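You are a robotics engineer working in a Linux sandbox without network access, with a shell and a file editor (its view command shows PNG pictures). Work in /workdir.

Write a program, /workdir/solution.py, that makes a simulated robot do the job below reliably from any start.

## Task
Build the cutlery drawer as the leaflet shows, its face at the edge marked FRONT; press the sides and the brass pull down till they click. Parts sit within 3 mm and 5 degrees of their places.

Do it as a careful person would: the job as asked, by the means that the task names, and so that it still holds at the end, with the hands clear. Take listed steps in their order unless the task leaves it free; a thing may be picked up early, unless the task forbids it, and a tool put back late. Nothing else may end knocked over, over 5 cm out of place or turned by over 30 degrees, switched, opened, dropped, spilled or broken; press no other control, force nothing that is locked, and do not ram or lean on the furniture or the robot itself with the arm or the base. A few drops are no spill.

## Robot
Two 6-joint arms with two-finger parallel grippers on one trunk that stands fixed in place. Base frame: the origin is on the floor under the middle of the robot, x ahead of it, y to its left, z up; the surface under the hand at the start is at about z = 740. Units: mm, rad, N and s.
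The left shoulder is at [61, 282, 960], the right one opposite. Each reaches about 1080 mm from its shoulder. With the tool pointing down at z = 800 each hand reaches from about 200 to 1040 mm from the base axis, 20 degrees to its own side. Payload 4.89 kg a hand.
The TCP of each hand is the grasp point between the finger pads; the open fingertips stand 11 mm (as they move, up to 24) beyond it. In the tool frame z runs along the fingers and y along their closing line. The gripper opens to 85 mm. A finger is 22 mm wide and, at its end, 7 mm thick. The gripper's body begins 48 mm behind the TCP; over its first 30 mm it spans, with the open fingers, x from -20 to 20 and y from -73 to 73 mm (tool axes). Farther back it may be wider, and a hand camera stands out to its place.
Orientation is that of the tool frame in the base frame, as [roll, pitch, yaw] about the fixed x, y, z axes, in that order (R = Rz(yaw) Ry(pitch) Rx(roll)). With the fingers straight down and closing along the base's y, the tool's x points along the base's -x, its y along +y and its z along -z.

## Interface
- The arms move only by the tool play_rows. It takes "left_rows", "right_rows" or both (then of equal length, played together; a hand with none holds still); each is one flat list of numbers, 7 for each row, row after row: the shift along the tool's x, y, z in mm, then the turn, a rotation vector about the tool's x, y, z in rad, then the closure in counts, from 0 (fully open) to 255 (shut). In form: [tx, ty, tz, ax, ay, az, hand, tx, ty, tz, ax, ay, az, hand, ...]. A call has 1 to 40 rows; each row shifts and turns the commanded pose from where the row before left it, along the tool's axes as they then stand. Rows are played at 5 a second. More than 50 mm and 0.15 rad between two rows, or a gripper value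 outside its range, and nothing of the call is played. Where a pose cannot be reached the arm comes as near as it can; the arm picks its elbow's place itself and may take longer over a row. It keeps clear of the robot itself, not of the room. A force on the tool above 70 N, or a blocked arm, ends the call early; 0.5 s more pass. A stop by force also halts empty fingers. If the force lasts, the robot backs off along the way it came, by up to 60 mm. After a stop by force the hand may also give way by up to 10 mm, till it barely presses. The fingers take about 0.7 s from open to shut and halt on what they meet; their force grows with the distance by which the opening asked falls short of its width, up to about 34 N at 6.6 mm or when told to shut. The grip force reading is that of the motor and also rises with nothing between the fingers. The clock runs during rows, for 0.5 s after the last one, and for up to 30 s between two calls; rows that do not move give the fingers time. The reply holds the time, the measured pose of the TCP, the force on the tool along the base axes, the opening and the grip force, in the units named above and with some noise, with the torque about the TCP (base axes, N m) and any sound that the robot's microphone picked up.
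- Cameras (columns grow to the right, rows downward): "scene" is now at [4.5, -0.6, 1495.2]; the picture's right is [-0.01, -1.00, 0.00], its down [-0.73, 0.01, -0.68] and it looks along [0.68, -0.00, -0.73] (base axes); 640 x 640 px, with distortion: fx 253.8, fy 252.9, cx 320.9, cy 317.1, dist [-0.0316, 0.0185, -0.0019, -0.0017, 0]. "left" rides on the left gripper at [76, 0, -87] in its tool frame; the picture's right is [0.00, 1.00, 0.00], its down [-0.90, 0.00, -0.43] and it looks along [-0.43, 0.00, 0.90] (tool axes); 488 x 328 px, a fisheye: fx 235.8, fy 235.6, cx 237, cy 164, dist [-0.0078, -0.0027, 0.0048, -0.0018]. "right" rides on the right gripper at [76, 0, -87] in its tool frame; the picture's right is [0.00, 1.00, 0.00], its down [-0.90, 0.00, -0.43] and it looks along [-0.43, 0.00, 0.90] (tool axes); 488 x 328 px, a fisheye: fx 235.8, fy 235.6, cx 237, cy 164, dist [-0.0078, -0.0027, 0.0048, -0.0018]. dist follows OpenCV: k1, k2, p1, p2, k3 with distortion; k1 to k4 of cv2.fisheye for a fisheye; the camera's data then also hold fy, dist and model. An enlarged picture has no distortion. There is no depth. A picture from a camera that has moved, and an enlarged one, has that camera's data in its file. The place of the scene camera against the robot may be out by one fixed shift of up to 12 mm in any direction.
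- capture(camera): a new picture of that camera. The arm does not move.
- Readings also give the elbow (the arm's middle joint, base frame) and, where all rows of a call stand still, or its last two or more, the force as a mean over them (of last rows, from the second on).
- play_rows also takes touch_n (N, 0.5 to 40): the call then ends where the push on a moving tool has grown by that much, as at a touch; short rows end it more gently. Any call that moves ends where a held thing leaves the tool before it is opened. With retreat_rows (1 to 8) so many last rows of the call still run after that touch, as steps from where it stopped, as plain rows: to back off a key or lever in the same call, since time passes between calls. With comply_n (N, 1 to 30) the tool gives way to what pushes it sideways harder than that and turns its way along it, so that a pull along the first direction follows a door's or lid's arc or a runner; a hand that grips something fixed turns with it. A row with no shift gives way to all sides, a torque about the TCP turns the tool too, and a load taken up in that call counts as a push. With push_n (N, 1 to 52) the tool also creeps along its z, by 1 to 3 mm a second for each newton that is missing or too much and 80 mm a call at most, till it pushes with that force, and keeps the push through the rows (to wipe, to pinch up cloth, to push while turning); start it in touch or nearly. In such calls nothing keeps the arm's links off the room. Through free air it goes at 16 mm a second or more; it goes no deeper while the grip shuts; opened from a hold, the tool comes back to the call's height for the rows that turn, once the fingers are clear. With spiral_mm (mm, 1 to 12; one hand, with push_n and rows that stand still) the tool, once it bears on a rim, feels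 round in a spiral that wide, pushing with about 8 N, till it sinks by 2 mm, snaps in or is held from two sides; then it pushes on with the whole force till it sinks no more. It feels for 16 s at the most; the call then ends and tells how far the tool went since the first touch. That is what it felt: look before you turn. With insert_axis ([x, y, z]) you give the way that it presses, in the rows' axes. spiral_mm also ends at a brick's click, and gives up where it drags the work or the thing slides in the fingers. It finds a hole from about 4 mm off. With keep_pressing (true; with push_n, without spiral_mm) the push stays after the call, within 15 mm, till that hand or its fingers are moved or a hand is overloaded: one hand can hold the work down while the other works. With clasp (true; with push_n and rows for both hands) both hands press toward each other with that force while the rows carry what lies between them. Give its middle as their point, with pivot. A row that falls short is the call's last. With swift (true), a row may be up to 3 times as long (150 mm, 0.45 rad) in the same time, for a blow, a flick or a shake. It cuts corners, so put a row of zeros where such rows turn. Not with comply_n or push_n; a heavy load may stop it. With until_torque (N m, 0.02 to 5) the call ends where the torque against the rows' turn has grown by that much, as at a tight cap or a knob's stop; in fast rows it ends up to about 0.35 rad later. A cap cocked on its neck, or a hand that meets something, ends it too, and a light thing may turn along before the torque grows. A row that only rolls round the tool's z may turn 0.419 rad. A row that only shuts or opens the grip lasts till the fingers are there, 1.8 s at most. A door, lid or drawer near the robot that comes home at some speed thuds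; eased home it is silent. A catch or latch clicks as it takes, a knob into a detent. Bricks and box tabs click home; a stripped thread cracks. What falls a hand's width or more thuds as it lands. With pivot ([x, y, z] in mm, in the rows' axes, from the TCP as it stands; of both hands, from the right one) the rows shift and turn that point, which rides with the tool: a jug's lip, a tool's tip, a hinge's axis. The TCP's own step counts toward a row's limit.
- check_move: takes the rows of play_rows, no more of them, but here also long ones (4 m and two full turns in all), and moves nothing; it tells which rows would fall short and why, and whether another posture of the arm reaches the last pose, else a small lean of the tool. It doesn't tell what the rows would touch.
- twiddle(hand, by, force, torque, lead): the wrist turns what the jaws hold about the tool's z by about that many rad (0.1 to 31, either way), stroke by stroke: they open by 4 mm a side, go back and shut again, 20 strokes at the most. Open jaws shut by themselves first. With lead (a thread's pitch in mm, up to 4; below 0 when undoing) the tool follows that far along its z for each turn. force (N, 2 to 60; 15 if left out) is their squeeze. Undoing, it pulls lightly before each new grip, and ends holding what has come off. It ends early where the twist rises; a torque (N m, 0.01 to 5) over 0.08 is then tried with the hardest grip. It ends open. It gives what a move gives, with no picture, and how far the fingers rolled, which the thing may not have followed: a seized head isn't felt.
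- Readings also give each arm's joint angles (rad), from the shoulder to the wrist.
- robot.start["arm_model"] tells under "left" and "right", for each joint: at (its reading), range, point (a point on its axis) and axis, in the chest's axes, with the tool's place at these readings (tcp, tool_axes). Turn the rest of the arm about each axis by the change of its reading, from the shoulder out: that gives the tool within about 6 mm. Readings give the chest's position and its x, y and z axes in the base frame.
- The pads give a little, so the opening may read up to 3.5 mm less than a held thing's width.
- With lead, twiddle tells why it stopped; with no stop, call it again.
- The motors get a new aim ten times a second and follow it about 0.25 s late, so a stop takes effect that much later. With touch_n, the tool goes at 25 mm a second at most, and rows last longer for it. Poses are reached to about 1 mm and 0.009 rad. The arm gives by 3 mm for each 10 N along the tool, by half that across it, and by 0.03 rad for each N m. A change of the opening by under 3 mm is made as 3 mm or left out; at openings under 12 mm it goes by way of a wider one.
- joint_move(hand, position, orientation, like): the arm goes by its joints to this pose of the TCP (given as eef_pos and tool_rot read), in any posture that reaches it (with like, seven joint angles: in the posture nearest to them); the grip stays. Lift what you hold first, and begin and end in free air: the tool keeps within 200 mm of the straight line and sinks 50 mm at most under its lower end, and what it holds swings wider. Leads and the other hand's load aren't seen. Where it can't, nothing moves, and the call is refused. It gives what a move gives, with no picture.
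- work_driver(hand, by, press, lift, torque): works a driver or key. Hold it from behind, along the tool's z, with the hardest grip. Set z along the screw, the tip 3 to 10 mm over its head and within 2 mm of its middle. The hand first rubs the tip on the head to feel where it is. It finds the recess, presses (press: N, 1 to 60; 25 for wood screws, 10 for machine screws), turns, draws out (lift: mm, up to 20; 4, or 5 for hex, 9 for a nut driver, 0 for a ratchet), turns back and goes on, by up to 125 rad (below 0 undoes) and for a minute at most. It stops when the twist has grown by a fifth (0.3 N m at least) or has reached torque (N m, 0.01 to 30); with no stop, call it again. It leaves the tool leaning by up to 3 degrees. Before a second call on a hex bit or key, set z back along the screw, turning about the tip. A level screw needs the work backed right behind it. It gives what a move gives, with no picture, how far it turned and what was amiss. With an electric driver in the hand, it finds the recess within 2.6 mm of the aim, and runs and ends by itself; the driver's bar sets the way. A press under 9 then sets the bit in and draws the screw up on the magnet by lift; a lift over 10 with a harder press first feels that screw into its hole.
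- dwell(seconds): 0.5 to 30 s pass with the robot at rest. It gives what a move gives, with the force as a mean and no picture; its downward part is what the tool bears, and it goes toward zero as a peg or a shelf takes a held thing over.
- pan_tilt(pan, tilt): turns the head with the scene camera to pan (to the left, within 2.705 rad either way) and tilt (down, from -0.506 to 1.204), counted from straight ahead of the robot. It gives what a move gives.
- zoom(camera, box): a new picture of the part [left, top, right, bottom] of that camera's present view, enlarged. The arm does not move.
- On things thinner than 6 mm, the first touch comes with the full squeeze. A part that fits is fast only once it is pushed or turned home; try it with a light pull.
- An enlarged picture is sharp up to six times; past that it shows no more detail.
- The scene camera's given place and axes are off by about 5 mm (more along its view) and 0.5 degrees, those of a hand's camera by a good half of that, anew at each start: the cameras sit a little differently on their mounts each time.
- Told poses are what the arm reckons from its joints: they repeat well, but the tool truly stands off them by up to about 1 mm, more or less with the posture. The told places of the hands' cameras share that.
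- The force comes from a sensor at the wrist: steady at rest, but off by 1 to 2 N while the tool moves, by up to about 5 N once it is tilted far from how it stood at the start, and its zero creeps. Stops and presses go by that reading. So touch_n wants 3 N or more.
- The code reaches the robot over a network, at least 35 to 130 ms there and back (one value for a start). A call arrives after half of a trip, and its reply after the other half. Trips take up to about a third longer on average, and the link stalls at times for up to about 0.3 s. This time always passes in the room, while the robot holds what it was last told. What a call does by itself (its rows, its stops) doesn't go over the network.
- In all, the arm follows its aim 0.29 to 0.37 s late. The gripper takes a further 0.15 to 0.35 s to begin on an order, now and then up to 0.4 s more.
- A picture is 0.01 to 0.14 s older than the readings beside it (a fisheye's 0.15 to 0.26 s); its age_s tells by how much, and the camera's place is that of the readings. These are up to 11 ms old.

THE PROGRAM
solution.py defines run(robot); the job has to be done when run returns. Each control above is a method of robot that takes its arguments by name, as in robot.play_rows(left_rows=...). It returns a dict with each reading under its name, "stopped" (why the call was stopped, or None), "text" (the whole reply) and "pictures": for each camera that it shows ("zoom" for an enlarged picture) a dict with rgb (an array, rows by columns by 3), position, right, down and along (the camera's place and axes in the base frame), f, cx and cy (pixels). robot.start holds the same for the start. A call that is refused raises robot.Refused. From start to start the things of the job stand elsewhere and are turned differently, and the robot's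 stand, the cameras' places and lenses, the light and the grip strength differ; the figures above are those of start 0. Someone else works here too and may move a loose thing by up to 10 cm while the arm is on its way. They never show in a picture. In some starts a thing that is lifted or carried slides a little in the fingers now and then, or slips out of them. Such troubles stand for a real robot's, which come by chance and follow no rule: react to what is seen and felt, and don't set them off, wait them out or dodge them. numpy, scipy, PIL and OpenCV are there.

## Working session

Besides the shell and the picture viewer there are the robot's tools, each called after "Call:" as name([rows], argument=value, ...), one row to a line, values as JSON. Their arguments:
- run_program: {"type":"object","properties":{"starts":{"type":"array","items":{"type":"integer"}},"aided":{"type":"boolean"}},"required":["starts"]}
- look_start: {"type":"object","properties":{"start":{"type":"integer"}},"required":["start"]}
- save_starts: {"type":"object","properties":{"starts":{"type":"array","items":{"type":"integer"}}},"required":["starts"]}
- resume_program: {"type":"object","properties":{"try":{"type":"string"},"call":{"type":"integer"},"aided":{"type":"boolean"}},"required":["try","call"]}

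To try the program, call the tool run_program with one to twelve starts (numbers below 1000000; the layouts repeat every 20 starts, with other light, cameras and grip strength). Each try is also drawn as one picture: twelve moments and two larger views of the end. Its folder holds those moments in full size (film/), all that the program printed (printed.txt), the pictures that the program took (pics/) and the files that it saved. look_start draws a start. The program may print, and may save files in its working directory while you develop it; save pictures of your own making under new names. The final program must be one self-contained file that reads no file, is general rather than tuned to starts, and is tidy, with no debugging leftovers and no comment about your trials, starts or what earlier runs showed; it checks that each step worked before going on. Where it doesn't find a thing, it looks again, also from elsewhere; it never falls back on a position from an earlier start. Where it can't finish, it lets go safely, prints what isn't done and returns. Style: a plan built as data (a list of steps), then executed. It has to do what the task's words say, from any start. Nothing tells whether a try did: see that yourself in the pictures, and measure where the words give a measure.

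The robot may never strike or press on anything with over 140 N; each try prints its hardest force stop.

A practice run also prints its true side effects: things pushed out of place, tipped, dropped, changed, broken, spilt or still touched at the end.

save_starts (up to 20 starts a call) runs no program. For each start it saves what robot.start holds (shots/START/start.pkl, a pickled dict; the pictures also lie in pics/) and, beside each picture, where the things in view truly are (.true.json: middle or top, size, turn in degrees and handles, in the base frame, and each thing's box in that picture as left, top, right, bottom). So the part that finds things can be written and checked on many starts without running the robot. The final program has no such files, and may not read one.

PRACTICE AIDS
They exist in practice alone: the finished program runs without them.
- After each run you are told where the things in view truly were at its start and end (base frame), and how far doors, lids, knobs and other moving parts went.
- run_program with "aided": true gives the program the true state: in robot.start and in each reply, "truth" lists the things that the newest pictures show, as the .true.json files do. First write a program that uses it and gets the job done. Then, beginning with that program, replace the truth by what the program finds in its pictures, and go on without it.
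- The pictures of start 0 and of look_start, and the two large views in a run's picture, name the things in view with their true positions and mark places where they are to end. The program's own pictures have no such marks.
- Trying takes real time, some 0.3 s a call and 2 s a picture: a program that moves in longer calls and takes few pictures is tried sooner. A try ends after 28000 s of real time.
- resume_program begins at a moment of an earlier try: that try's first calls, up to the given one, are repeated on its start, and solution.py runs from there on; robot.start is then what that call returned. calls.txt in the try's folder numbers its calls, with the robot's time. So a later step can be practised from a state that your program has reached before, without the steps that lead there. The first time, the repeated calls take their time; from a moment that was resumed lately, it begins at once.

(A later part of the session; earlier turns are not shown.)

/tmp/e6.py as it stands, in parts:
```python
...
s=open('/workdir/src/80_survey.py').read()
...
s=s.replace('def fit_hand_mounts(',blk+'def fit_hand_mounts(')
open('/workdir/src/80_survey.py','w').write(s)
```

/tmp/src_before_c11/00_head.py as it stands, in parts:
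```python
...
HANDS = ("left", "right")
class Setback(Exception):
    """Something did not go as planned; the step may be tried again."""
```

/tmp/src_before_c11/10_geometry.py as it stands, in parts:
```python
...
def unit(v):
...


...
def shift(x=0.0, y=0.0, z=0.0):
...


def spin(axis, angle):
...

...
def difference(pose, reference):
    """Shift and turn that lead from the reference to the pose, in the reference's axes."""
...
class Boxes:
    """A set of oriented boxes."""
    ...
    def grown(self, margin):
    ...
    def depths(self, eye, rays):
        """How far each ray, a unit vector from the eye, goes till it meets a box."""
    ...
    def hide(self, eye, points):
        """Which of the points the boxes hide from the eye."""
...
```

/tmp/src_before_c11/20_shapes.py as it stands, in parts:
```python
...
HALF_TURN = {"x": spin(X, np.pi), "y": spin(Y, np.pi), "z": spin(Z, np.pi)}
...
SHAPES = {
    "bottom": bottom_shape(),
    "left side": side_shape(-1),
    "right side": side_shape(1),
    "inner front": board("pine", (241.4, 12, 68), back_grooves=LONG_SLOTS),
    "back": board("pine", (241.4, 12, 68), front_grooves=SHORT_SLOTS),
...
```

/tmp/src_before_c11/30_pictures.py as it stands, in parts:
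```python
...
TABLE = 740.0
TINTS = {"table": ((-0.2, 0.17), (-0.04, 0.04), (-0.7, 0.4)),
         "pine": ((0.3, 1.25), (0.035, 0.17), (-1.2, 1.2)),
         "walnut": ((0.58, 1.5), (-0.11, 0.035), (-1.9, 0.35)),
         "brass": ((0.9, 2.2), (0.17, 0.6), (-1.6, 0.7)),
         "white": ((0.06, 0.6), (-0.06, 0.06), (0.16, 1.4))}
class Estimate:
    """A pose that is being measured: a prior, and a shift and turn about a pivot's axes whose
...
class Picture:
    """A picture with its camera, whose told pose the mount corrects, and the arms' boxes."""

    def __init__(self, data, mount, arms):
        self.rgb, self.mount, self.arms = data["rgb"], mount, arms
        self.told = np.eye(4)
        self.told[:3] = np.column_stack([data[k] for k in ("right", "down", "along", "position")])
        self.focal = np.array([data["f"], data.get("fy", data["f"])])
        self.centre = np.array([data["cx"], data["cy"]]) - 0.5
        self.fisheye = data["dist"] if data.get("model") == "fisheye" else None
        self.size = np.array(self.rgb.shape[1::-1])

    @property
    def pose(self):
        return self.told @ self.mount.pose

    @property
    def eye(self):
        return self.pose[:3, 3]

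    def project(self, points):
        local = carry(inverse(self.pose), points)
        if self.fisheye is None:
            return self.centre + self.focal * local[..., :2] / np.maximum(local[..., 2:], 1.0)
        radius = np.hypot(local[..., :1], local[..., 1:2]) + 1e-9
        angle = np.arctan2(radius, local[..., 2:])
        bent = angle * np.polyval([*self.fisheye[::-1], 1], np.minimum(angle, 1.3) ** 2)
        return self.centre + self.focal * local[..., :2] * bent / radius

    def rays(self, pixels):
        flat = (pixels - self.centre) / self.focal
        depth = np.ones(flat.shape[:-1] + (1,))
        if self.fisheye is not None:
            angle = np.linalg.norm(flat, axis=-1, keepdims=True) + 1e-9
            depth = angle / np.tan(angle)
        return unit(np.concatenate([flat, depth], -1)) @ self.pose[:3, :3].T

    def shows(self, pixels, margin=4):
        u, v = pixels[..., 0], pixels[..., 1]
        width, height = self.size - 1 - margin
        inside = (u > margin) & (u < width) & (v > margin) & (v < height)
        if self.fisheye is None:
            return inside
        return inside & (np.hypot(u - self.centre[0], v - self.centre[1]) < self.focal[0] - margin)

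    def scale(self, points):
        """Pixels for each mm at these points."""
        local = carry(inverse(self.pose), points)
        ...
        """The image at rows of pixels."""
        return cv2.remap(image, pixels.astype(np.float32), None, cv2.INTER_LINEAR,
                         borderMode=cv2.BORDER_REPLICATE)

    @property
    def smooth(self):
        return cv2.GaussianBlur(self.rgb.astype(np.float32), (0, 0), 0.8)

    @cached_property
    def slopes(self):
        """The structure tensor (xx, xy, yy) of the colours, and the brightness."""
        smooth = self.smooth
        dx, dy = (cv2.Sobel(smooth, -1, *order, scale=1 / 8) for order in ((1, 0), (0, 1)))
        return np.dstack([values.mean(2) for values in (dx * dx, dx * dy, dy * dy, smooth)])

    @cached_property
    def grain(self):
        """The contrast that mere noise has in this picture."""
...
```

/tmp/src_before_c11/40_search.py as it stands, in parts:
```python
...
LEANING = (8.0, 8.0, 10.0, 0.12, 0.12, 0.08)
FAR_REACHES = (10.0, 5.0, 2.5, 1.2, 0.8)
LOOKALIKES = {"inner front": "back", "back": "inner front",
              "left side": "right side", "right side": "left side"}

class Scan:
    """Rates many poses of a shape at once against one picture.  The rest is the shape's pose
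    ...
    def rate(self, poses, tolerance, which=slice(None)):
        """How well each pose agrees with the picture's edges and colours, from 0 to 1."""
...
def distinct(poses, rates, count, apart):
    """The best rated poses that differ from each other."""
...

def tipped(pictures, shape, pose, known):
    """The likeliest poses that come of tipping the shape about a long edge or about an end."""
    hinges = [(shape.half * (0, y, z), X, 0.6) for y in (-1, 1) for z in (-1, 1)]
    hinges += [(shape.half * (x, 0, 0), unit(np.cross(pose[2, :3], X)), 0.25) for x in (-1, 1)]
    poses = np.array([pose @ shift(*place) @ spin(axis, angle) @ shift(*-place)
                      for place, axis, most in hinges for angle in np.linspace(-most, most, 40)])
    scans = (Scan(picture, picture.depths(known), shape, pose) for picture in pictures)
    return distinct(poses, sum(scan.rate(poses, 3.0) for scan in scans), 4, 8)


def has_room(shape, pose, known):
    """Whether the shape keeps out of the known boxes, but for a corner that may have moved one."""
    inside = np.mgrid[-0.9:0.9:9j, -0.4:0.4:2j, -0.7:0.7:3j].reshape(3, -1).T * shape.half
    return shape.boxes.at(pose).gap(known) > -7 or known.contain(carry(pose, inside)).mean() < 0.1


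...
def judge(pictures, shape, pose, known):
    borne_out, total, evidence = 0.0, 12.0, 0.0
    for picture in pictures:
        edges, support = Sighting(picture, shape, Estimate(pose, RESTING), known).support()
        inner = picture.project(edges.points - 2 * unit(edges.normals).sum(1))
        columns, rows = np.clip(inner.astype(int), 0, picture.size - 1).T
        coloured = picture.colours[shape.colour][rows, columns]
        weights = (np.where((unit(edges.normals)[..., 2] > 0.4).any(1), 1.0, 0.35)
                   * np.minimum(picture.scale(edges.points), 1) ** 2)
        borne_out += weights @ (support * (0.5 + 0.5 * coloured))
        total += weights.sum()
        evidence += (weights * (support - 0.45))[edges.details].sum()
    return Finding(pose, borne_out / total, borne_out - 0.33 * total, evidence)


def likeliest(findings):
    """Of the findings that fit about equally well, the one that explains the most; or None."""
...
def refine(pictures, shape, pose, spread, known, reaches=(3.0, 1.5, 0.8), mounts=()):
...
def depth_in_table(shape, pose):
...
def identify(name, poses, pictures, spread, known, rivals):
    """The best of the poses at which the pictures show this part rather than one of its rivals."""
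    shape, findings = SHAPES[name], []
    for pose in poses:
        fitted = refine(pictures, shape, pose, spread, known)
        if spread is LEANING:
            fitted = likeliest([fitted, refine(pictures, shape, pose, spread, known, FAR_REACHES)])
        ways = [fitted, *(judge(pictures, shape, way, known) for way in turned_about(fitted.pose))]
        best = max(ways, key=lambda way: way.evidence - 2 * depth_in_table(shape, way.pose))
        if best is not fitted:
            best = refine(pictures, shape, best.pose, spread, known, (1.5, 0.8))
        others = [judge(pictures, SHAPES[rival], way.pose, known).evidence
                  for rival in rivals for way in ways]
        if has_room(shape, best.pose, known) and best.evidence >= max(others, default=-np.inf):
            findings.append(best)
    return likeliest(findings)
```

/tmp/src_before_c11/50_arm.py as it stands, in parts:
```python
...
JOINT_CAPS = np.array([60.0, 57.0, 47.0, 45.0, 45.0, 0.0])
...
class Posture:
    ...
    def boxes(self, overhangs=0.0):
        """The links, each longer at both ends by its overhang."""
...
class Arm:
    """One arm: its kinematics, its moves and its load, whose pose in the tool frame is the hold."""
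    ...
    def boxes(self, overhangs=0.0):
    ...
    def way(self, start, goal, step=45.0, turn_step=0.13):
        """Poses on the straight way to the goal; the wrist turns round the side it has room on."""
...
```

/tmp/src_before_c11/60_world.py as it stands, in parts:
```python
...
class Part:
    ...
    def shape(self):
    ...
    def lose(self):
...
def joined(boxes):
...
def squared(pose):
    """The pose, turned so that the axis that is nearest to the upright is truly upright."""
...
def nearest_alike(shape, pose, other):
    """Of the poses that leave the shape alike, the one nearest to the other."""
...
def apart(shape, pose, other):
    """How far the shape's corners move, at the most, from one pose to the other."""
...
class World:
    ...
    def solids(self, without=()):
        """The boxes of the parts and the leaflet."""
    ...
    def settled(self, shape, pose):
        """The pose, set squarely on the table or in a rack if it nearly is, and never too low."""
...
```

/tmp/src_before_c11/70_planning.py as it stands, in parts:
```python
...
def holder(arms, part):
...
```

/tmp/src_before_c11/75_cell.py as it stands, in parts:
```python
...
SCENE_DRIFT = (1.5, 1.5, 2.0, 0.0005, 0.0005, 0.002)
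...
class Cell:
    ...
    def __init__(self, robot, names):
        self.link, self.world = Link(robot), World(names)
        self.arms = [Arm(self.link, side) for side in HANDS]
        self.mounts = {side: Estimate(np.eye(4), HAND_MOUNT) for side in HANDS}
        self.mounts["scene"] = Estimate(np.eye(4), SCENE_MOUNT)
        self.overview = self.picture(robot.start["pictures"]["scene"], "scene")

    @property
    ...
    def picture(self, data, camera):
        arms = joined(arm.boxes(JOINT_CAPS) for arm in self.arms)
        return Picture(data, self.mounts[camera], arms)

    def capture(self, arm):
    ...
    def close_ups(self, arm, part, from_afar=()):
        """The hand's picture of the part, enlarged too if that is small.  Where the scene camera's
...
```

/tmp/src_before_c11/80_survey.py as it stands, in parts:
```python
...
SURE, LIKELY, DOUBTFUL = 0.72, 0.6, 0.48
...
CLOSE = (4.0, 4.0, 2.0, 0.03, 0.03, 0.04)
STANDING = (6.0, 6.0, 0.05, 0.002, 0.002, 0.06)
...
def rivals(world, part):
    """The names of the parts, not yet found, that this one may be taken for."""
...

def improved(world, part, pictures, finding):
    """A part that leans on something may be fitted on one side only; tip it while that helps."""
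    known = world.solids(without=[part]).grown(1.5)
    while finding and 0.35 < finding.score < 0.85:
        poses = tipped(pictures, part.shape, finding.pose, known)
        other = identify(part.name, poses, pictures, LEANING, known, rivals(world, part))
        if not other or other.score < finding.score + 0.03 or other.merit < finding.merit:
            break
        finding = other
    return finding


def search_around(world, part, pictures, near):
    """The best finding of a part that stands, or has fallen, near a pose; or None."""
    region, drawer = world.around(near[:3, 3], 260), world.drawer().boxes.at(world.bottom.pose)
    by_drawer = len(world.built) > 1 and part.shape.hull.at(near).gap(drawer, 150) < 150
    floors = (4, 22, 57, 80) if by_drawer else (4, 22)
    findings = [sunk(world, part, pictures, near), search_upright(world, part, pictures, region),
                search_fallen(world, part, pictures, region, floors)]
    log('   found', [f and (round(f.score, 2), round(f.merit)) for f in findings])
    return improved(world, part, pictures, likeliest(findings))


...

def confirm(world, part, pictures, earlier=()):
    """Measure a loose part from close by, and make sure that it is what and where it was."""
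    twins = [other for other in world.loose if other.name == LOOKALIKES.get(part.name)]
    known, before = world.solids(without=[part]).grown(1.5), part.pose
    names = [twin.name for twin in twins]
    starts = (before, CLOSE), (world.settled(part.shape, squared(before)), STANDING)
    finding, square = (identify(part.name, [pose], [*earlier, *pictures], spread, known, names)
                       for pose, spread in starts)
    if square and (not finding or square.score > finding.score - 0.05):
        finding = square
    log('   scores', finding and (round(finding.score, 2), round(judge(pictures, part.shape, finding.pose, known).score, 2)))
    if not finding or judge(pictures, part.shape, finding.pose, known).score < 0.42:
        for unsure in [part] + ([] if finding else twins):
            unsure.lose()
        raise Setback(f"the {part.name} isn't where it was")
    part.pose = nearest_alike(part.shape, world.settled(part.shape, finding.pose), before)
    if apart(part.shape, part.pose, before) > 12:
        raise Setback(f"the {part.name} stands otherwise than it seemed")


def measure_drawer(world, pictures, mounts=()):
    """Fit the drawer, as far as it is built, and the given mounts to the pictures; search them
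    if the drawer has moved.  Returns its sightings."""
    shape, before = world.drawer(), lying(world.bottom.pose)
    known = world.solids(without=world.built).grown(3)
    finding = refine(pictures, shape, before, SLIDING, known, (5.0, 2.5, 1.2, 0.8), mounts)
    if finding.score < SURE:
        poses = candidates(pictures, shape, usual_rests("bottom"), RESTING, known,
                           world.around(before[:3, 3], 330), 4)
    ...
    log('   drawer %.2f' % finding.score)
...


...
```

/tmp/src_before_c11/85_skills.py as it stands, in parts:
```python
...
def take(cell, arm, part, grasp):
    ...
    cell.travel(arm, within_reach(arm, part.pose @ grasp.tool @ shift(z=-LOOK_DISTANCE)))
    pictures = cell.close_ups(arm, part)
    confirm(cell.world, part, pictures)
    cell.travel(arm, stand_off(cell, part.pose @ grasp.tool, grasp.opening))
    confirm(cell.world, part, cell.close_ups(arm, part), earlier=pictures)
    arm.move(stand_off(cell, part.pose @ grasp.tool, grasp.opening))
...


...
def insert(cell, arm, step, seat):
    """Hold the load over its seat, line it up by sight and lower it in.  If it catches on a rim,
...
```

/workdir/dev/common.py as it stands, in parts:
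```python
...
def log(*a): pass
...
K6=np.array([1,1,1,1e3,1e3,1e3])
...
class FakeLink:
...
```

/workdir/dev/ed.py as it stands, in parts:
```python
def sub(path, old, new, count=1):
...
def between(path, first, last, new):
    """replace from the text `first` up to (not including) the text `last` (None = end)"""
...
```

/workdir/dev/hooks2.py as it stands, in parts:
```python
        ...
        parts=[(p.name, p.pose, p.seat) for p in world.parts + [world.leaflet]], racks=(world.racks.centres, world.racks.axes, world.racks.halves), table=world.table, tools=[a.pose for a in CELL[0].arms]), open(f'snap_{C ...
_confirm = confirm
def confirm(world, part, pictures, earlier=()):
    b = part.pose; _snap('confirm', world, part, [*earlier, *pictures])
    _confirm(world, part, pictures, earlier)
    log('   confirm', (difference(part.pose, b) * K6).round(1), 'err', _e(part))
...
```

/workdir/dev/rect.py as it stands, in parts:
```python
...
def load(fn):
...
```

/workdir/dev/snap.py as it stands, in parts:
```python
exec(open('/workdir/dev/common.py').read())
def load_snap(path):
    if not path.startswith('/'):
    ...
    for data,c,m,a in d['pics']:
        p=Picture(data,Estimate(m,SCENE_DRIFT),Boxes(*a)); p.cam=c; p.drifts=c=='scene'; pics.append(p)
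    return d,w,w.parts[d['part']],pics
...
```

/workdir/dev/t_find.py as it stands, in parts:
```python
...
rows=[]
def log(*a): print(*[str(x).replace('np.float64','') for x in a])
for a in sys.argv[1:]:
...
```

```bash
cd /workdir && export OMP_NUM_THREADS=1 OPENBLAS_NUM_THREADS=1 && cat > /tmp/t2.py <<'EOF'
exec(open('/workdir/dev/snap.py').read())
def ref(self):
    red, green, blue = cv2.split(np.log(self.smooth + 6))
    tints = cv2.merge([red - blue, green - (red + blue) / 2, (red + green + blue) / 3])
    spots = np.mgrid[450:1100:10, -650:650:10, TABLE:TABLE + 1].reshape(3, -1).T
    spots = spots[self.shows(self.project(spots))]
    pixels = self.project(spots[~self.arms.hide(self.eye, spots)])
    seen = tints[tuple(pixels.astype(int).T[::-1])]
    seen = seen[seen[:, 2] > 3.9] if np.any(seen[:, 2] > 3.9) else tints.reshape(-1, 3)
    return np.median(seen[seen[:, 0] < np.percentile(seen[:, 0], 15) + 0.12], 0)
for run in ('028_start21','028_start23','027_start195'):
    T={}
    for f in sorted(glob.glob(f'/workdir/runs/{run}/snap_*.pkl'))[::2]:
        d,w,part,pics=load_snap(f)
        for p in pics: T.setdefault((p.cam,p.fisheye is not None),[]).append(ref(p))
    for k,v in sorted(T.items()):
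        v=np.array(v); print(run,k,len(v),*[np.percentile(v[:,i],[0,10,50,90,100]).round(2) for i in range(3)])
EOF
python3 /tmp/t2.py
```

```text
028_start21 ('left', False) 17 [0.05 0.07 0.09 0.78 0.78] [0.04 0.04 0.04 0.11 0.12] [4.57 4.67 4.79 4.91 4.97]
028_start21 ('left', True) 30 [0.07 0.07 0.08 0.09 0.09] [0.04 0.04 0.04 0.04 0.04] [4.72 4.77 4.84 4.92 4.99]
028_start21 ('right', False) 5 [-0.05 -0.05 -0.05  0.38  0.67] [0.02 0.03 0.03 0.07 0.09] [4.54 4.59 4.73 4.75 4.76]
028_start21 ('right', True) 55 [-0.06 -0.05 -0.03  0.18  0.2 ] [0.01 0.02 0.02 0.03 0.03] [4.64 4.7  4.82 4.92 5.08]
028_start21 ('scene', False) 49 [-0.02 -0.    0.01  0.02  0.02] [0.02 0.02 0.02 0.02 0.02] [4.6  4.64 4.68 4.75 4.81]
028_start23 ('left', False) 58 [-0.01 -0.01 -0.    0.02  0.68] [0.   0.01 0.01 0.01 0.07] [4.36 4.52 4.59 4.67 4.73]
028_start23 ('left', True) 73 [-0.01 -0.   -0.    0.01  0.19] [0.   0.01 0.01 0.01 0.01] [4.55 4.66 4.71 4.78 5.09]
028_start23 ('right', False) 13 [-0.    0.    0.67  0.7   0.72] [0.01 0.02 0.08 0.08 0.08] [4.47 4.5  4.66 4.73 4.75]
028_start23 ('right', True) 45 [-0.01 -0.01 -0.    0.    0.01] [0.02 0.02 0.02 0.02 0.02] [4.67 4.7  4.75 4.86 4.95]
028_start23 ('scene', False) 86 [0.07 0.07 0.07 0.09 0.1 ] [0.02 0.02 0.02 0.02 0.03] [4.61 4.65 4.66 4.68 4.73]
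027_start195 ('left', False) 16 [-0.18 -0.15 -0.12  0.33  0.63] [-0.01 -0.    0.    0.04  0.07] [4.49 4.54 4.64 4.75 5.09]
027_start195 ('left', True) 28 [-0.14 -0.13 -0.11 -0.1  -0.06] [-0.    0.    0.01  0.01  0.01] [4.71 4.74 4.8  4.85 4.89]
027_start195 ('right', True) 15 [-0.11 -0.1  -0.09 -0.08 -0.07] [-0.01 -0.   -0.   -0.    0.  ] [4.61 4.68 4.74 4.83 4.83]
027_start195 ('scene', False) 23 [-0.15 -0.14 -0.12 -0.11 -0.1 ] [0.   0.   0.01 0.01 0.01] [4.57 4.63 4.69 4.7  4.71]
```

```bash
cd /workdir && export OMP_NUM_THREADS=1 OPENBLAS_NUM_THREADS=1 && python3 - <<'EOF'
import sys; sys.path.insert(0,'dev')
from ed import *
sub('30_pictures.py','''    """A picture with its camera, whose told pose the mount corrects, and the arms' boxes."""

    def __init__(self, data, mount, arms):
        self.rgb, self.mount, self.arms = data["rgb"], mount, arms
''','''    """A picture with its camera, whose told pose the mount corrects, the arms' boxes, and the
    same camera's first picture."""

    def __init__(self, data, mount, arms, first=None):
        self.rgb, self.mount, self.arms, self.first = data["rgb"], mount, arms, first
''')
between('30_pictures.py','''    @cached_property
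    def colours(self):''','''    @cached_property
    def ridges(self):''','''    @property
    def tints(self):
        """Each pixel's warmth, greenness and lightness."""
        red, green, blue = cv2.split(np.log(self.smooth + 6))
        return cv2.merge([red - blue, green - (red + blue) / 2, (red + green + blue) / 3])

    @cached_property
    def table_tint(self):
        """The tint of the blue table; as in the first picture, if this one shows none of it."""
        spots = np.mgrid[450:1100:10, -650:650:10, TABLE:TABLE + 1].reshape(3, -1).T
        spots = spots[self.shows(self.project(spots))]
        pixels = self.project(spots[~self.arms.hide(self.eye, spots)])
        seen = self.tints[tuple(pixels.astype(int).T[::-1])]
        seen = seen[seen[:, 2] > 3.9] if np.any(seen[:, 2] > 3.9) else self.tints.reshape(-1, 3)
        tint = np.median(seen[seen[:, 0] < np.percentile(seen[:, 0], 15) + 0.12], 0)
        if self.first and tint[0] > self.first.table_tint[0] + 0.09:
            return self.first.table_tint
        return tint

    @cached_property
    def colours(self):
        """A mask for each colour.  White balance and exposure vary, so the tints are counted from
        that of the table."""
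        tints = self.tints
        return {colour: cv2.inRange(tints, *(np.array(bounds).T + self.table_tint)) > 0
                for colour, bounds in TINTS.items()}

''')
sub('75_cell.py','''        self.overview = self.picture(robot.start["pictures"]["scene"], "scene")
''','''        self.first_pictures = {}
        self.overview = self.picture(robot.start["pictures"]["scene"], "scene")
''')
sub('75_cell.py','''        return Picture(data, self.mounts[camera], arms)
''','''        picture = Picture(data, self.mounts[camera], arms, self.first_pictures.get(camera))
        self.first_pictures.setdefault(camera, picture)
        return picture
''')
sub('/workdir/dev/snap.py','''    pics=[]
''','''    pics=[]; first=first_pics(path.split('/')[3])
''')
sub('/workdir/dev/snap.py','Boxes(*a)); p.cam','Boxes(*a),first.get(c)); p.cam')
sub('/workdir/dev/snap.py','def load_snap','''@lru_cache(maxsize=2)
def first_pics(run):
    try: s=pickle.load(open(sorted(glob.glob(f'/workdir/runs/{run}/state_*.pkl'))[0],'rb'))['start']
    except Exception: return {}
    link=FakeLink(s); arms=joined(Arm(link,h).boxes(JOINT_CAPS) for h in HANDS)
    return {c:Picture(s['pictures'][c],Estimate(np.eye(4),SCENE_DRIFT),arms) for c in s['pictures']}
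def load_snap''')
EOF
cat > /tmp/t3.py <<'EOF'
exec(open('/workdir/dev/snap.py').read())
import os
for run in sorted(r for r in os.listdir('/workdir/runs') if r[:3] in ('026','027','028')):
    F=first_pics(run); fs=sorted(glob.glob(f'/workdir/runs/{run}/snap_*.pkl'))[::5]; T={}
    for f in fs:
        d,w,part,pics=load_snap(f)
        for p in pics: p.first=None; T.setdefault(p.cam,[]).append(p.table_tint)
    print(run,*[(c,(F[c].table_tint-np.percentile(T[c],30,axis=0)).round(2)) for c in sorted(T)])
EOF
python3 /tmp/t3.py | sed 's/array//g; s/ \+/ /g' | cut -c1-150
```

```text
026_start160 ('left', ([-0. , 0. , 0.04], dtype=float32)) ('right', ([-0.01, 0. , 0.15], dtype=float32)) ('scene', ([ 0. , -0. , -0.17], dtype=float32
026_start161 ('left', ([-0. , -0. , 0.18], dtype=float32)) ('right', ([0., 0., 0.], dtype=float32)) ('scene', ([-0. , -0. , -0.01], dtype=float32))
026_start162 ('left', ([-0.01, -0. , 0.21], dtype=float32)) ('right', ([ 0. , -0. , 0.09], dtype=float32)) ('scene', ([-0. , 0. , 0.08], dtype=float32
026_start163 ('left', ([-0.02, 0. , 0.22], dtype=float32)) ('right', ([-0. , -0. , 0.13], dtype=float32)) ('scene', ([ 0. , -0. , -0.07], dtype=float3
026_start165 ('left', ([-0.01, -0. , 0.13], dtype=float32)) ('right', ([ 0. , -0. , 0.22], dtype=float32)) ('scene', ([-0. , -0. , 0.13], dtype=float3
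026_start167 ('left', ([ 0. , -0. , 0.08], dtype=float32)) ('right', ([ 0. , 0. , -0.12], dtype=float32)) ('scene', ([ 0. , 0. , -0.06], dtype=float32
026_start168 ('left', ([-0.01, 0. , 0.21], dtype=float32)) ('right', ([ 0. , -0. , 0.23], dtype=float32)) ('scene', ([-0. , 0. , 0.01], dtype=float32)
026_start172 ('left', ([-0.01, 0. , 0.17], dtype=float32)) ('right', ([ 0.01, 0. , -0.02], dtype=float32)) ('scene', ([-0.01, -0. , 0.01], dtype=float
026_start174 ('left', ([-0.02, -0. , 0.06], dtype=float32)) ('right', ([-0.01, -0. , 0.17], dtype=float32)) ('scene', ([-0.01, -0. , 0. ], dtype=float
026_start177 ('left', ([-0.01, -0. , 0.09], dtype=float32)) ('right', ([-0. , -0. , 0.09], dtype=float32)) ('scene', ([-0.01, -0. , 0.01], dtype=float
026_start178 ('left', ([ 0.01, -0. , 0.13], dtype=float32)) ('scene', ([ 0. , 0. , -0.08], dtype=float32))
026_start179 ('left', ([-0. , -0. , 0.3], dtype=float32)) ('right', ([0. , 0. , 0.06], dtype=float32)) ('scene', ([-0.01, 0. , -0. ], dtype=float32))
027_start180 ('left', ([-0.01, 0. , 0.23], dtype=float32)) ('right', ([-0.01, -0. , 0.19], dtype=float32)) ('scene', ([-0.01, -0. , -0.04], dtype=floa
027_start181 ('left', ([-0., -0., 0.], dtype=float32)) ('right', ([ 0., 0., -0.], dtype=float32)) ('scene', ([-0.01, -0. , 0.01], dtype=float32))
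027_start183 ('left', ([0. , 0. , 0.09], dtype=float32)) ('right', ([0. , 0. , 0.01], dtype=float32)) ('scene', ([ 0.02, 0. , -0.13], dtype=float32))
027_start184 ('left', ([-0.01, -0. , 0.2 ], dtype=float32)) ('right', ([-0.02, -0. , 0.17], dtype=float32)) ('scene', ([-0. , -0. , 0.06], dtype=float
027_start186 ('left', ([ 0. , -0. , 0.04], dtype=float32)) ('right', ([-0. , -0. , -0.06], dtype=float32)) ('scene', ([ 0. , -0. , 0.03], dtype=float3
027_start189 ('left', ([-0. , 0. , 0.1], dtype=float32)) ('right', ([-0.01, -0. , 0.11], dtype=float32)) ('scene', ([-0.01, 0. , 0. ], dtype=float32))
027_start191 ('left', ([0.01, 0. , 0.02], dtype=float32)) ('right', ([-0.02, 0. , -0.01], dtype=float32)) ('scene', ([-0.02, -0. , -0.02], dtype=float
027_start193 ('left', ([-0.01, 0. , 0.09], dtype=float32)) ('right', ([-0. , 0. , 0.17], dtype=float32)) ('scene', ([-0.01, 0. , -0.21], dtype=float32
027_start195 ('left', ([0. , 0. , 0.22], dtype=float32)) ('right', ([ 0.01, -0. , 0.14], dtype=float32)) ('scene', ([-0. , 0. , -0.06], dtype=float32)
027_start196 ('left', ([0.01, 0. , 0.04], dtype=float32)) ('right', ([-0. , -0. , 0.09], dtype=float32)) ('scene', ([-0.01, 0. , -0.04], dtype=float32
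028_start20 ('left', ([-0.02, -0. , 0.08], dtype=float32)) ('right', ([-0.02, -0. , 0.14], dtype=float32)) ('scene', ([-0.02, -0. , -0.1 ], dtype=floa
028_start21 ('left', ([-0.01, -0. , 0.12], dtype=float32)) ('right', ([-0.01, -0. , 0.09], dtype=float32)) ('scene', ([-0.01, -0. , -0.12], dtype=floa
028_start22 ('left', ([0.01, 0. , 0.06], dtype=float32)) ('right', ([ 0. , -0. , 0.18], dtype=float32)) ('scene', ([ 0.01, -0. , -0.07], dtype=float32
028_start23 ('left', ([ 0. , -0. , 0.24], dtype=float32)) ('right', ([-0.01, -0. , 0.07], dtype=float32)) ('scene', ([ 0.01, -0. , -0.09], dtype=float
028_start24 ('left', ([-0.01, 0. , 0.06], dtype=float32)) ('right', ([-0. , -0. , 0.14], dtype=float32)) ('scene', ([-0.01, -0. , -0. ], dtype=float32
028_start25 ('left', ([-0.01, -0. , 0.15], dtype=float32)) ('right', ([-0. , -0. , 0.12], dtype=float32)) ('scene', ([ 0. , -0. , 0.05], dtype=float32
028_start26 ('left', ([-0. , 0. , 0.1], dtype=float32)) ('right', ([-0. , -0. , 0.15], dtype=float32)) ('scene', ([ 0. , -0. , 0.04], dtype=float32))
028_start27 ('left', ([0.02, 0. , 0.13], dtype=float32)) ('right', ([-0. , 0. , 0.01], dtype=float32)) ('scene', ([ 0. , -0. , -0.08], dtype=float32))
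028_start28 ('left', ([-0.04, -0.01, 0.13], dtype=float32)) ('scene', ([ 0., 0., -0.], dtype=float32))
028_start29 ('left', ([-0. , 0. , 0.21], dtype=float32)) ('right', ([-0. , -0. , 0.24], dtype=float32)) ('scene', ([-0. , 0. , -0.09], dtype=float32))
```

```bash
cd /workdir && export OMP_NUM_THREADS=1 OPENBLAS_NUM_THREADS=1 && python3 - <<'EOF'
import sys; sys.path.insert(0,'dev')
from ed import *
sub('40_search.py','(support - 0.45)','(support - 0.4)')
sub('40_search.py','''        best = max(ways, key=lambda way: way.evidence - 2 * depth_in_table(shape, way.pose))
''','''        best = max(ways, key=lambda way: (way.evidence + TIE * (way is fitted)
                                          - 2 * depth_in_table(shape, way.pose)))
''')
sub('40_search.py','best.evidence >= max(others, default=-np.inf):','best.evidence + TIE > max(others, default=-np.inf):')
sub('40_search.py','''FAR_REACHES = (10.0, 5.0, 2.5, 1.2, 0.8)
''','''FAR_REACHES = (10.0, 5.0, 2.5, 1.2, 0.8)
TIE = 2.0
''')
between('40_search.py','def tipped(','def has_room','''def variations(pictures, shape, pose, known):
    """The likeliest poses that come of tipping the shape about a long edge or about an end, or
    of shifting it along its length."""
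    hinges = [(shape.half * (0, y, z), X, 0.6) for y in (-1, 1) for z in (-1, 1)]
    hinges += [(shape.half * (x, 0, 0), unit(np.cross(pose[2, :3], X)), 0.25) for x in (-1, 1)]
    tipped = [pose @ shift(*place) @ spin(axis, angle) @ shift(*-place)
              for place, axis, most in hinges for angle in np.linspace(-most, most, 40)]
    shifted = [pose @ shift(side * way) for side in (-1, 1) for way in range(6, 100, 3)]
    scans = [Scan(picture, picture.depths(known), shape, pose) for picture in pictures]
    return np.concatenate([distinct(poses, sum(scan.rate(poses, 3.0) for scan in scans), count, 8)
                           for poses, count in ((np.array(tipped), 4), (np.array(shifted), 2))])


''')
between('80_survey.py','def improved(','def search_around','''def improved(world, part, pictures, finding, gain):
    """A part may be fitted along some of its edges only; vary its pose while that gains enough."""
    known = world.solids(without=[part]).grown(1.5)
    while finding and 0.35 < finding.score < 0.88 - gain:
        poses = variations(pictures, part.shape, finding.pose, known)
        other = identify(part.name, poses, pictures, LEANING, known, rivals(world, part))
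        if not other or other.score < finding.score + gain or other.merit < finding.merit:
            break
        finding = other
    return finding


''')
sub('80_survey.py','improved(world, part, pictures, likeliest(findings))','improved(world, part, pictures, likeliest(findings), 0.03)')
EOF
cat > dev/t_conf2.py <<'EOF'
exec(open('/workdir/dev/snap.py').read())
files=sorted(glob.glob('/workdir/runs/02[6-8]*/snap_*confirm.pkl'))[int(sys.argv[1])::2]
out=[]
for a in files:
    d,w,part,pics=load_snap(a); t=time.process_time()
    twins = [other for other in w.loose if other.name == LOOKALIKES.get(part.name)]
    known, before = w.solids(without=[part]).grown(1.5), part.pose
    names = [twin.name for twin in twins]
    starts = (before, CLOSE), (w.settled(part.shape, squared(before)), STANDING)
    finding, square = (identify(part.name, [pose], pics, spread, known, names) for pose, spread in starts)
    if square and (not finding or square.score > finding.score - 0.05): finding = square
    t1=time.process_time()
    f2=improved(w,part,pics,finding,0.05)
    out.append((a,part.name,before,finding and (finding.pose,finding.score,[judge([p],part.shape,finding.pose,known).score for p in pics]),f2 and (f2.pose,f2.score),t1-t,time.process_time()-t1))
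pickle.dump(out,open(f'/tmp/conf2_{sys.argv[1]}.pkl','wb'))
EOF
(python3 dev/t_conf2.py 0 & python3 dev/t_conf2.py 1; wait); cat > /tmp/t4.py <<'EOF'
exec(open('/workdir/dev/common.py').read())
R=sorted(pickle.load(open('/tmp/conf2_0.pkl','rb'))+pickle.load(open('/tmp/conf2_1.pkl','rb')),key=lambda r:r[0])
print(len(R),np.mean([r[5] for r in R]),np.mean([r[6] for r in R]),np.max([r[6] for r in R]))
for a,n,b,f,g,*_ in R:
    S=SHAPES[n]
    if not f: print(a[14:-12],n,'NONE'); continue
    d1=apart(S,nearest_alike(S,f[0],b),b); d2=apart(S,nearest_alike(S,g[0],f[0]),f[0])
    if d1>12 or g[1]!=f[1] or min(f[2])<0.45: print(a[14:-12],n,'%.2f'%f[1],np.round(f[2],2),'moved %.0f'%d1,*(['-> %.2f %.0f'%(g[1],d2),(difference(nearest_alike(S,g[0],f[0]),f[0])*K6).round()] if g[1]!=f[1] else []))
EOF
python3 /tmp/t4.py
```

```text
971 0.08107806230793026 0.166838895683831 1.564043022000007
026_start160/snap_063 left side 0.83 [0.83] moved 1 -> 0.88 11 [ -5.  -1.   6. -44.  15.   1.]
026_start161/snap_320 short divider 0.63 [0.38 0.75] moved 0
026_start161/snap_323 short divider 0.74 [0.39 0.74 0.62 0.74] moved 0
026_start162/snap_275 short divider 0.72 [0.67 0.6 ] moved 1 -> 0.81 5 [ 1.  0.  3. 17. 51.  1.]
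026_start162/snap_278 short divider 0.68 [0.68 0.58 0.51 0.57] moved 1 -> 0.76 7 [ 0. -0.  6. -8. 37. -1.]
026_start162/snap_308 short divider 0.71 [0.66 0.61] moved 1 -> 0.81 5 [ -1.  -0.   3. -20. -45.   1.]
026_start162/snap_311 short divider 0.71 [0.66 0.61 0.56 0.61] moved 0 -> 0.82 4 [ -2.   0.   2.  15. -35.   3.]
026_start162/snap_415 till 0.51 [0.91 0.02] moved 0
026_start163/snap_080 left side 0.80 [0.8] moved 1 -> 0.86 13 [ -8.  -1.   7. -37.  13.   2.]
026_start168/snap_452 short divider 0.65 [0.66 0.4  0.51 0.65] moved 1
026_start172/snap_319 short divider 0.71 [0.66 0.62] moved 1 -> 0.77 4 [ 2. -0.  2. -9. 39. -2.]
026_start172/snap_322 short divider 0.70 [0.63 0.57 0.58 0.62] moved 1 -> 0.75 5 [ 1. -0.  3. -7. 54. -3.]
026_start174/snap_355 short divider 0.63 [0.43 0.71] moved 1
026_start179/snap_058 left side 0.83 [0.83] moved 0 -> 0.89 13 [ -6.  -1.   8. -40.  20.   0.]
026_start179/snap_411 pull 0.50 [0.47 0.5 ] moved 1 -> 0.76 3 [ 2.  0.  1.  3.  7. -3.]
027_start180/snap_059 left side 0.70 [0.7] moved 0 -> 0.80 15 [ -7.  -2.   9. -59.  20.   1.]
027_start180/snap_062 left side 0.76 [0.71 0.76] moved 0 -> 0.82 11 [ -7.  -3.   6. -81.  -5.   0.]
027_start180/snap_093 right side 0.73 [0.73] moved 1 -> 0.80 13 [-6.  1.  8. 28. 18. -2.]
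027_start180/snap_475 pull 0.38 [0.71 0.76 0.   0.01] moved 0
027_start181/snap_131 inner front 0.78 [0.78] moved 1 -> 0.83 10 [-4.  2.  4. 48. 26. -0.]
027_start186/snap_447 pull 0.70 [0.68 0.67] moved 1 -> 0.75 4 [  1.   0.  -2. -39. -35.  -6.]
027_start193/snap_417 pull 0.76 [0.66 0.75 0.73 0.73] moved 0 -> 0.81 1 [  0.   0.  -0. -30.  -3.  -3.]
027_start195/snap_299 short divider 0.65 [0.4  0.65 0.58 0.59] moved 1
027_start195/snap_420 pull 0.45 [0.34 0.53] moved 0
027_start195/snap_423 pull 0.23 [0.34 0.53 0.02 0.02] moved 0
027_start195/snap_438 pull 0.47 [0.39 0.51] moved 0
027_start195/snap_441 pull 0.63 [0.4  0.51 0.67 0.77] moved 0
028_start20/snap_1088 short divider 0.52 [0.55 0.37] moved 1 -> 0.59 17 [   1.   -2.  -15. -132.   28.   -9.]
028_start21/snap_150 inner front 0.77 [0.77] moved 1 -> 0.83 10 [-5.  1.  5. 41. 20. -1.]
028_start21/snap_244 cross divider 0.69 [0.69] moved 47
028_start21/snap_572 long divider 0.52 [0.52] moved 1 -> 0.75 44 [  2.   0.  18.  -8. 289.  -5.]
028_start21/snap_574 long divider 0.57 [0.55 0.55] moved 1 -> 0.80 29 [  3.   0.   6.  -3. 251.  -3.]
028_start21/snap_739 short divider 0.13 [0.09 0.14] moved 2
028_start23/snap_433 cross divider 0.39 [0.39] moved 1 -> 0.82 106 [106.   0.   1.   0.   3.  -0.]
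028_start23/snap_708 short divider 0.69 [0.65 0.68 0.41 0.64] moved 2
028_start23/snap_827 pull 0.68 [0.59 0.72] moved 3 -> 0.78 3 [ -1.   0.  -1.  16. -47.   0.]
028_start24/snap_186 right side 0.33 [0.33] moved 272
028_start24/snap_458 short divider 0.69 [0.66 0.39 0.66 0.61] moved 1
028_start25/snap_387 back 0.38 [0.38] moved 2 -> 0.66 37 [-12.   1.  22.  41.  97.  -6.]
028_start25/snap_393 back 0.40 [0.4] moved 2 -> 0.63 5 [  1.  -2.  -3.  -1. -14.   1.]
028_start25/snap_702 short divider 0.72 [0.68 0.62] moved 1 -> 0.79 6 [ -0.  -0.   4. -19. -65.  -1.]
028_start25/snap_705 short divider 0.70 [0.65 0.6  0.55 0.59] moved 1 -> 0.79 5 [ -1.   0.   3.  10. -56.  -2.]
028_start26/snap_478 short divider 0.65 [0.44 0.72] moved 2
028_start28/snap_087 pull 0.65 [0.66 0.59] moved 4 -> 0.77 9 [ -2.  -0.  -4. -48. 161.  -5.]
028_start28/snap_090 pull 0.57 [0.59 0.54 0.54 0.49] moved 3 -> 0.69 10 [ -1.  -0.  -6.  -2. 146. -13.]
028_start29/snap_148 right side 0.68 [0.68] moved 4 -> 0.84 4 [-4.  0. -0.  5. -0.  2.]
028_start29/snap_150 right side 0.84 [0.83 0.79] moved 272
028_start29/snap_170 right side 0.80 [0.8] moved 271
```

```bash
cd /workdir && diff <(cat /tmp/src_before_c11/*.py) <(cat src/*.py) | grep -c '^[<>]' && export OMP_NUM_THREADS=1 OPENBLAS_NUM_THREADS=1 && cat > /tmp/t5.py <<'EOF'
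exec(open('/workdir/dev/snap.py').read())
for a in ('028_start21:244','028_start21:246','028_start21:248'):
    d,w,part,pics=load_snap(a); known=w.solids(without=[part]).grown(1.5)
    for flip in (np.eye(4),HALF_TURN['z']):
        P=part.pose@flip
        xs=np.arange(-60,61,3.0)
        poses=np.array([P@shift(x) for x in xs])
        r=sum(Scan(p,p.depths(known),part.shape,P).rate(poses,3.0) for p in pics)/len(pics)
        j=[judge(pics,part.shape,Q,known) for Q in poses]
        k=np.argsort(-r)[:3]; m=np.argsort([-f.score for f in j])[:3]
        print(a,'scan',xs[k],r[k].round(2),'judge',xs[m],[round(j[i].score,2) for i in m],'refined',[round(refine(pics,part.shape,poses[i],CLOSE,known).score,2) for i in m])
EOF
python3 /tmp/t5.py | sed 's/np.float64//g'
```

```text
77
028_start21:244 scan [-21. -24.   6.] [0.76 0.69 0.69] judge [-21. -24. -18.] [(0.67), (0.58), (0.54)] refined [(0.87), (0.87), (0.87)]
028_start21:244 scan [42. 33. 39.] [0.74 0.74 0.73] judge [60.  3. 42.] [(0.54), (0.53), (0.52)] refined [(0.71), (0.7), (0.72)]
028_start21:246 scan [ 0.  3. -6.] [0.8  0.73 0.72] judge [-39.   0. -57.] [(0.72), (0.7), (0.68)] refined [(0.72), (0.7), (0.71)]
028_start21:246 scan [21. 18. 24.] [0.86 0.85 0.75] judge [18. 21. 24.] [(0.8), (0.78), (0.71)] refined [(0.87), (0.87), (0.87)]
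028_start21:248 scan [ 0.  6. 24.] [0.76 0.7  0.7 ] judge [-39.   0. -57.] [(0.71), (0.69), (0.68)] refined [(0.74), (0.71), (0.74)]
028_start21:248 scan [21. 18. 24.] [0.85 0.83 0.75] judge [18. 21. 24.] [(0.79), (0.77), (0.71)] refined [(0.89), (0.89), (0.71)]
```

```bash
cd /workdir && export OMP_NUM_THREADS=1 OPENBLAS_NUM_THREADS=1 && python3 - <<'EOF'
import sys; sys.path.insert(0,'dev')
from ed import *
sub('40_search.py','''    shifted = [pose @ shift(side * way) for side in (-1, 1) for way in range(6, 100, 3)]
''','''    shifted = [way @ shift(side * along) for way in (pose, pose @ HALF_TURN["z"])
               for side in (-1, 1) for along in range(6, 100, 3)]
''')
between('80_survey.py','def confirm(','def measure_drawer','''def confirm(world, part, pictures, least, earlier=()):
    """Measure a loose part from close by, and make sure that it is what and where it was: that
    it scores the least that is asked in the newest pictures."""
    twins = [other for other in world.loose if other.name == LOOKALIKES.get(part.name)]
    known, before = world.solids(without=[part]).grown(1.5), part.pose
    names = [twin.name for twin in twins]
    starts = (before, CLOSE), (world.settled(part.shape, squared(before)), STANDING)
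    finding, square = (identify(part.name, [pose], [*earlier, *pictures], spread, known, names)
                       for pose, spread in starts)
    if square and (not finding or square.score > finding.score - 0.05):
        finding = square
    if finding and not earlier:
        finding = improved(world, part, pictures, finding, max(0.14, SURE - finding.score))
    log('   scores', finding and (round(finding.score, 2), round(judge(pictures, part.shape, finding.pose, known).score, 2)))
    if not finding or judge(pictures, part.shape, finding.pose, known).score < least:
        for unsure in [part] + ([] if finding else twins):
            unsure.lose()
        raise Setback(f"the {part.name} isn't where it was")
    part.pose = nearest_alike(part.shape, world.settled(part.shape, finding.pose), before)
    if apart(part.shape, part.pose, before) > 12:
        raise Setback(f"the {part.name} stands otherwise than it seemed")


''')
sub('85_skills.py','''    pictures = cell.close_ups(arm, part)
    confirm(cell.world, part, pictures)
''','''    pictures, least = cell.close_ups(arm, part), 0.3 if holder(cell.arms, part) else 0.42
    confirm(cell.world, part, pictures, least)
''')
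sub('85_skills.py','cell.close_ups(arm, part), earlier=pictures)','cell.close_ups(arm, part), least, earlier=pictures)')
sub('/workdir/dev/hooks2.py' if '_confirm' in open('/workdir/dev/hooks2.py').read() else '/workdir/dev/hooks.py','def confirm(world, part, pictures, earlier=()):','def confirm(world, part, pictures, least, earlier=()):')
sub('/workdir/dev/hooks2.py' if '_confirm' in open('/workdir/dev/hooks2.py').read() else '/workdir/dev/hooks.py','_confirm(world, part, pictures, earlier)','_confirm(world, part, pictures, least, earlier)')
EOF
cat > /tmp/t6.py <<'EOF'
exec(open('/workdir/dev/snap.py').read())
def log(*a): print('  ',*[str(x).replace('np.float64','') for x in a],end='')
for a in sys.argv[1:]:
    d,w,part,pics=load_snap(a); b=part.pose; print(a,part.name,len(pics),end='')
    try: confirm(w,part,pics,0.42); r='ok'
    except Setback as e: r=str(e)
    print('  ',r, None if part.pose is None else (difference(part.pose,b)*K6).round())
EOF
python3 /tmp/t6.py 028_start21:244 028_start21:802 028_start23:762 028_start26:583 028_start26:592 028_start27:101 028_start27:116 028_start29:148 028_start29:150 028_start29:170 028_start25:387 028_start25:393 028_start21:572 028_start23:433 027_start195:420 026_start179:411
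```

```text
028_start21:244 cross divider 1      scores ((0.69), (0.69))   the cross divider stands otherwise than it seemed [  -2.    1.    0. 3142.   -1.   -0.]
028_start21:802 face 2      scores ((0.74), (0.74))   ok [0. 0. 0. 0. 1. 0.]
028_start23:762 face 2      scores ((0.78), (0.78))   ok [-0.  0. -0. -1.  0.  0.]
028_start26:583 face 1      scores ((0.72), (0.72))   ok [-2.  0. -2.  2. -1. -2.]
028_start26:592 face 1      scores ((0.81), (0.81))   ok [-2.  0. -1. -1. -0. -0.]
028_start27:101 left side 1      scores ((0.84), (0.84))   ok [-1.  0. -0. -0. -1.  0.]
028_start27:116 left side 1      scores ((0.83), (0.83))   ok [ 0.  0. -0.  0. -1.  0.]
028_start29:148 right side 1      scores ((0.84), (0.84))   ok [-1.  0.  0.  0. -0. -0.]
028_start29:150 right side 2      scores ((0.84), (0.84))   the right side stands otherwise than it seemed [   2.    0.    0.    1.   -0. 3142.]
028_start29:170 right side 1      scores ((0.8), (0.8))   the right side stands otherwise than it seemed [  -1.    0.    1.    3.  -36. 3138.]
028_start25:387 back 1      scores ((0.38), (0.38))   the back isn't where it was None
028_start25:393 back 1      scores ((0.4), (0.4))   the back isn't where it was None
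028_start21:572 long divider 1      scores ((0.75), (0.75))   the long divider stands otherwise than it seemed [  1.  -0.  18.  -7. 289.  -9.]
028_start23:433 cross divider 1      scores ((0.39), (0.39))   the cross divider isn't where it was None
027_start195:420 pull 2      scores ((0.45), (0.45))   ok [-0. -0.  0.  0.  0. -4.]
026_start179:411 pull 2      scores ((0.76), (0.76))   ok [ 3.  1.  0. -0.  0. -1.]
```

```bash
cd /workdir && export OMP_NUM_THREADS=1 OPENBLAS_NUM_THREADS=1 && ls runs/028_start20 | grep find | tr '\n' ' '; echo; python3 dev/t_show.py 028_start20:419:0,1 028_start22:342:0,1 028_start27:691:0,1 028_start29:488:0,1 028_start29:488:2
```

```text
snap_091_find.pkl snap_1002_find.pkl snap_1020_find.pkl snap_1027_find.pkl snap_1031_find.pkl snap_1035_find.pkl snap_1039_find.pkl snap_1045_find.pkl snap_1051_find.pkl snap_1055_find.pkl snap_1076_find.pkl snap_1081_find.pkl snap_187_find.pkl snap_332_find.pkl snap_419_find.pkl snap_424_find.pkl snap_432_find.pkl snap_438_find.pkl snap_457_find.pkl snap_461_find.pkl snap_465_find.pkl snap_471_find.pkl snap_488_find.pkl snap_493_find.pkl snap_497_find.pkl snap_505_find.pkl snap_522_find.pkl snap_529_find.pkl snap_535_find.pkl snap_541_find.pkl snap_548_find.pkl snap_555_find.pkl snap_560_find.pkl snap_564_find.pkl snap_580_find.pkl snap_584_find.pkl snap_588_find.pkl snap_593_find.pkl snap_611_find.pkl snap_617_find.pkl snap_621_find.pkl snap_625_find.pkl snap_640_find.pkl snap_646_find.pkl snap_652_find.pkl snap_657_find.pkl snap_667_find.pkl snap_672_find.pkl snap_677_find.pkl snap_683_find.pkl snap_701_find.pkl snap_705_find.pkl snap_711_find.pkl snap_715_find.pkl snap_732_find.pkl snap_736_find.pkl snap_742_find.pkl snap_748_find.pkl snap_765_find.pkl snap_771_find.pkl snap_777_find.pkl snap_782_find.pkl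 snap_786_find.pkl snap_790_find.pkl snap_794_find.pkl snap_798_find.pkl snap_817_find.pkl snap_821_find.pkl snap_825_find.pkl snap_831_find.pkl snap_848_find.pkl snap_853_find.pkl snap_858_find.pkl snap_862_find.pkl snap_879_find.pkl snap_883_find.pkl snap_889_find.pkl snap_894_find.pkl snap_905_find.pkl snap_909_find.pkl snap_913_find.pkl snap_917_find.pkl snap_940_find.pkl snap_944_find.pkl snap_951_find.pkl snap_958_find.pkl snap_982_find.pkl snap_989_find.pkl snap_996_find.pkl 
```

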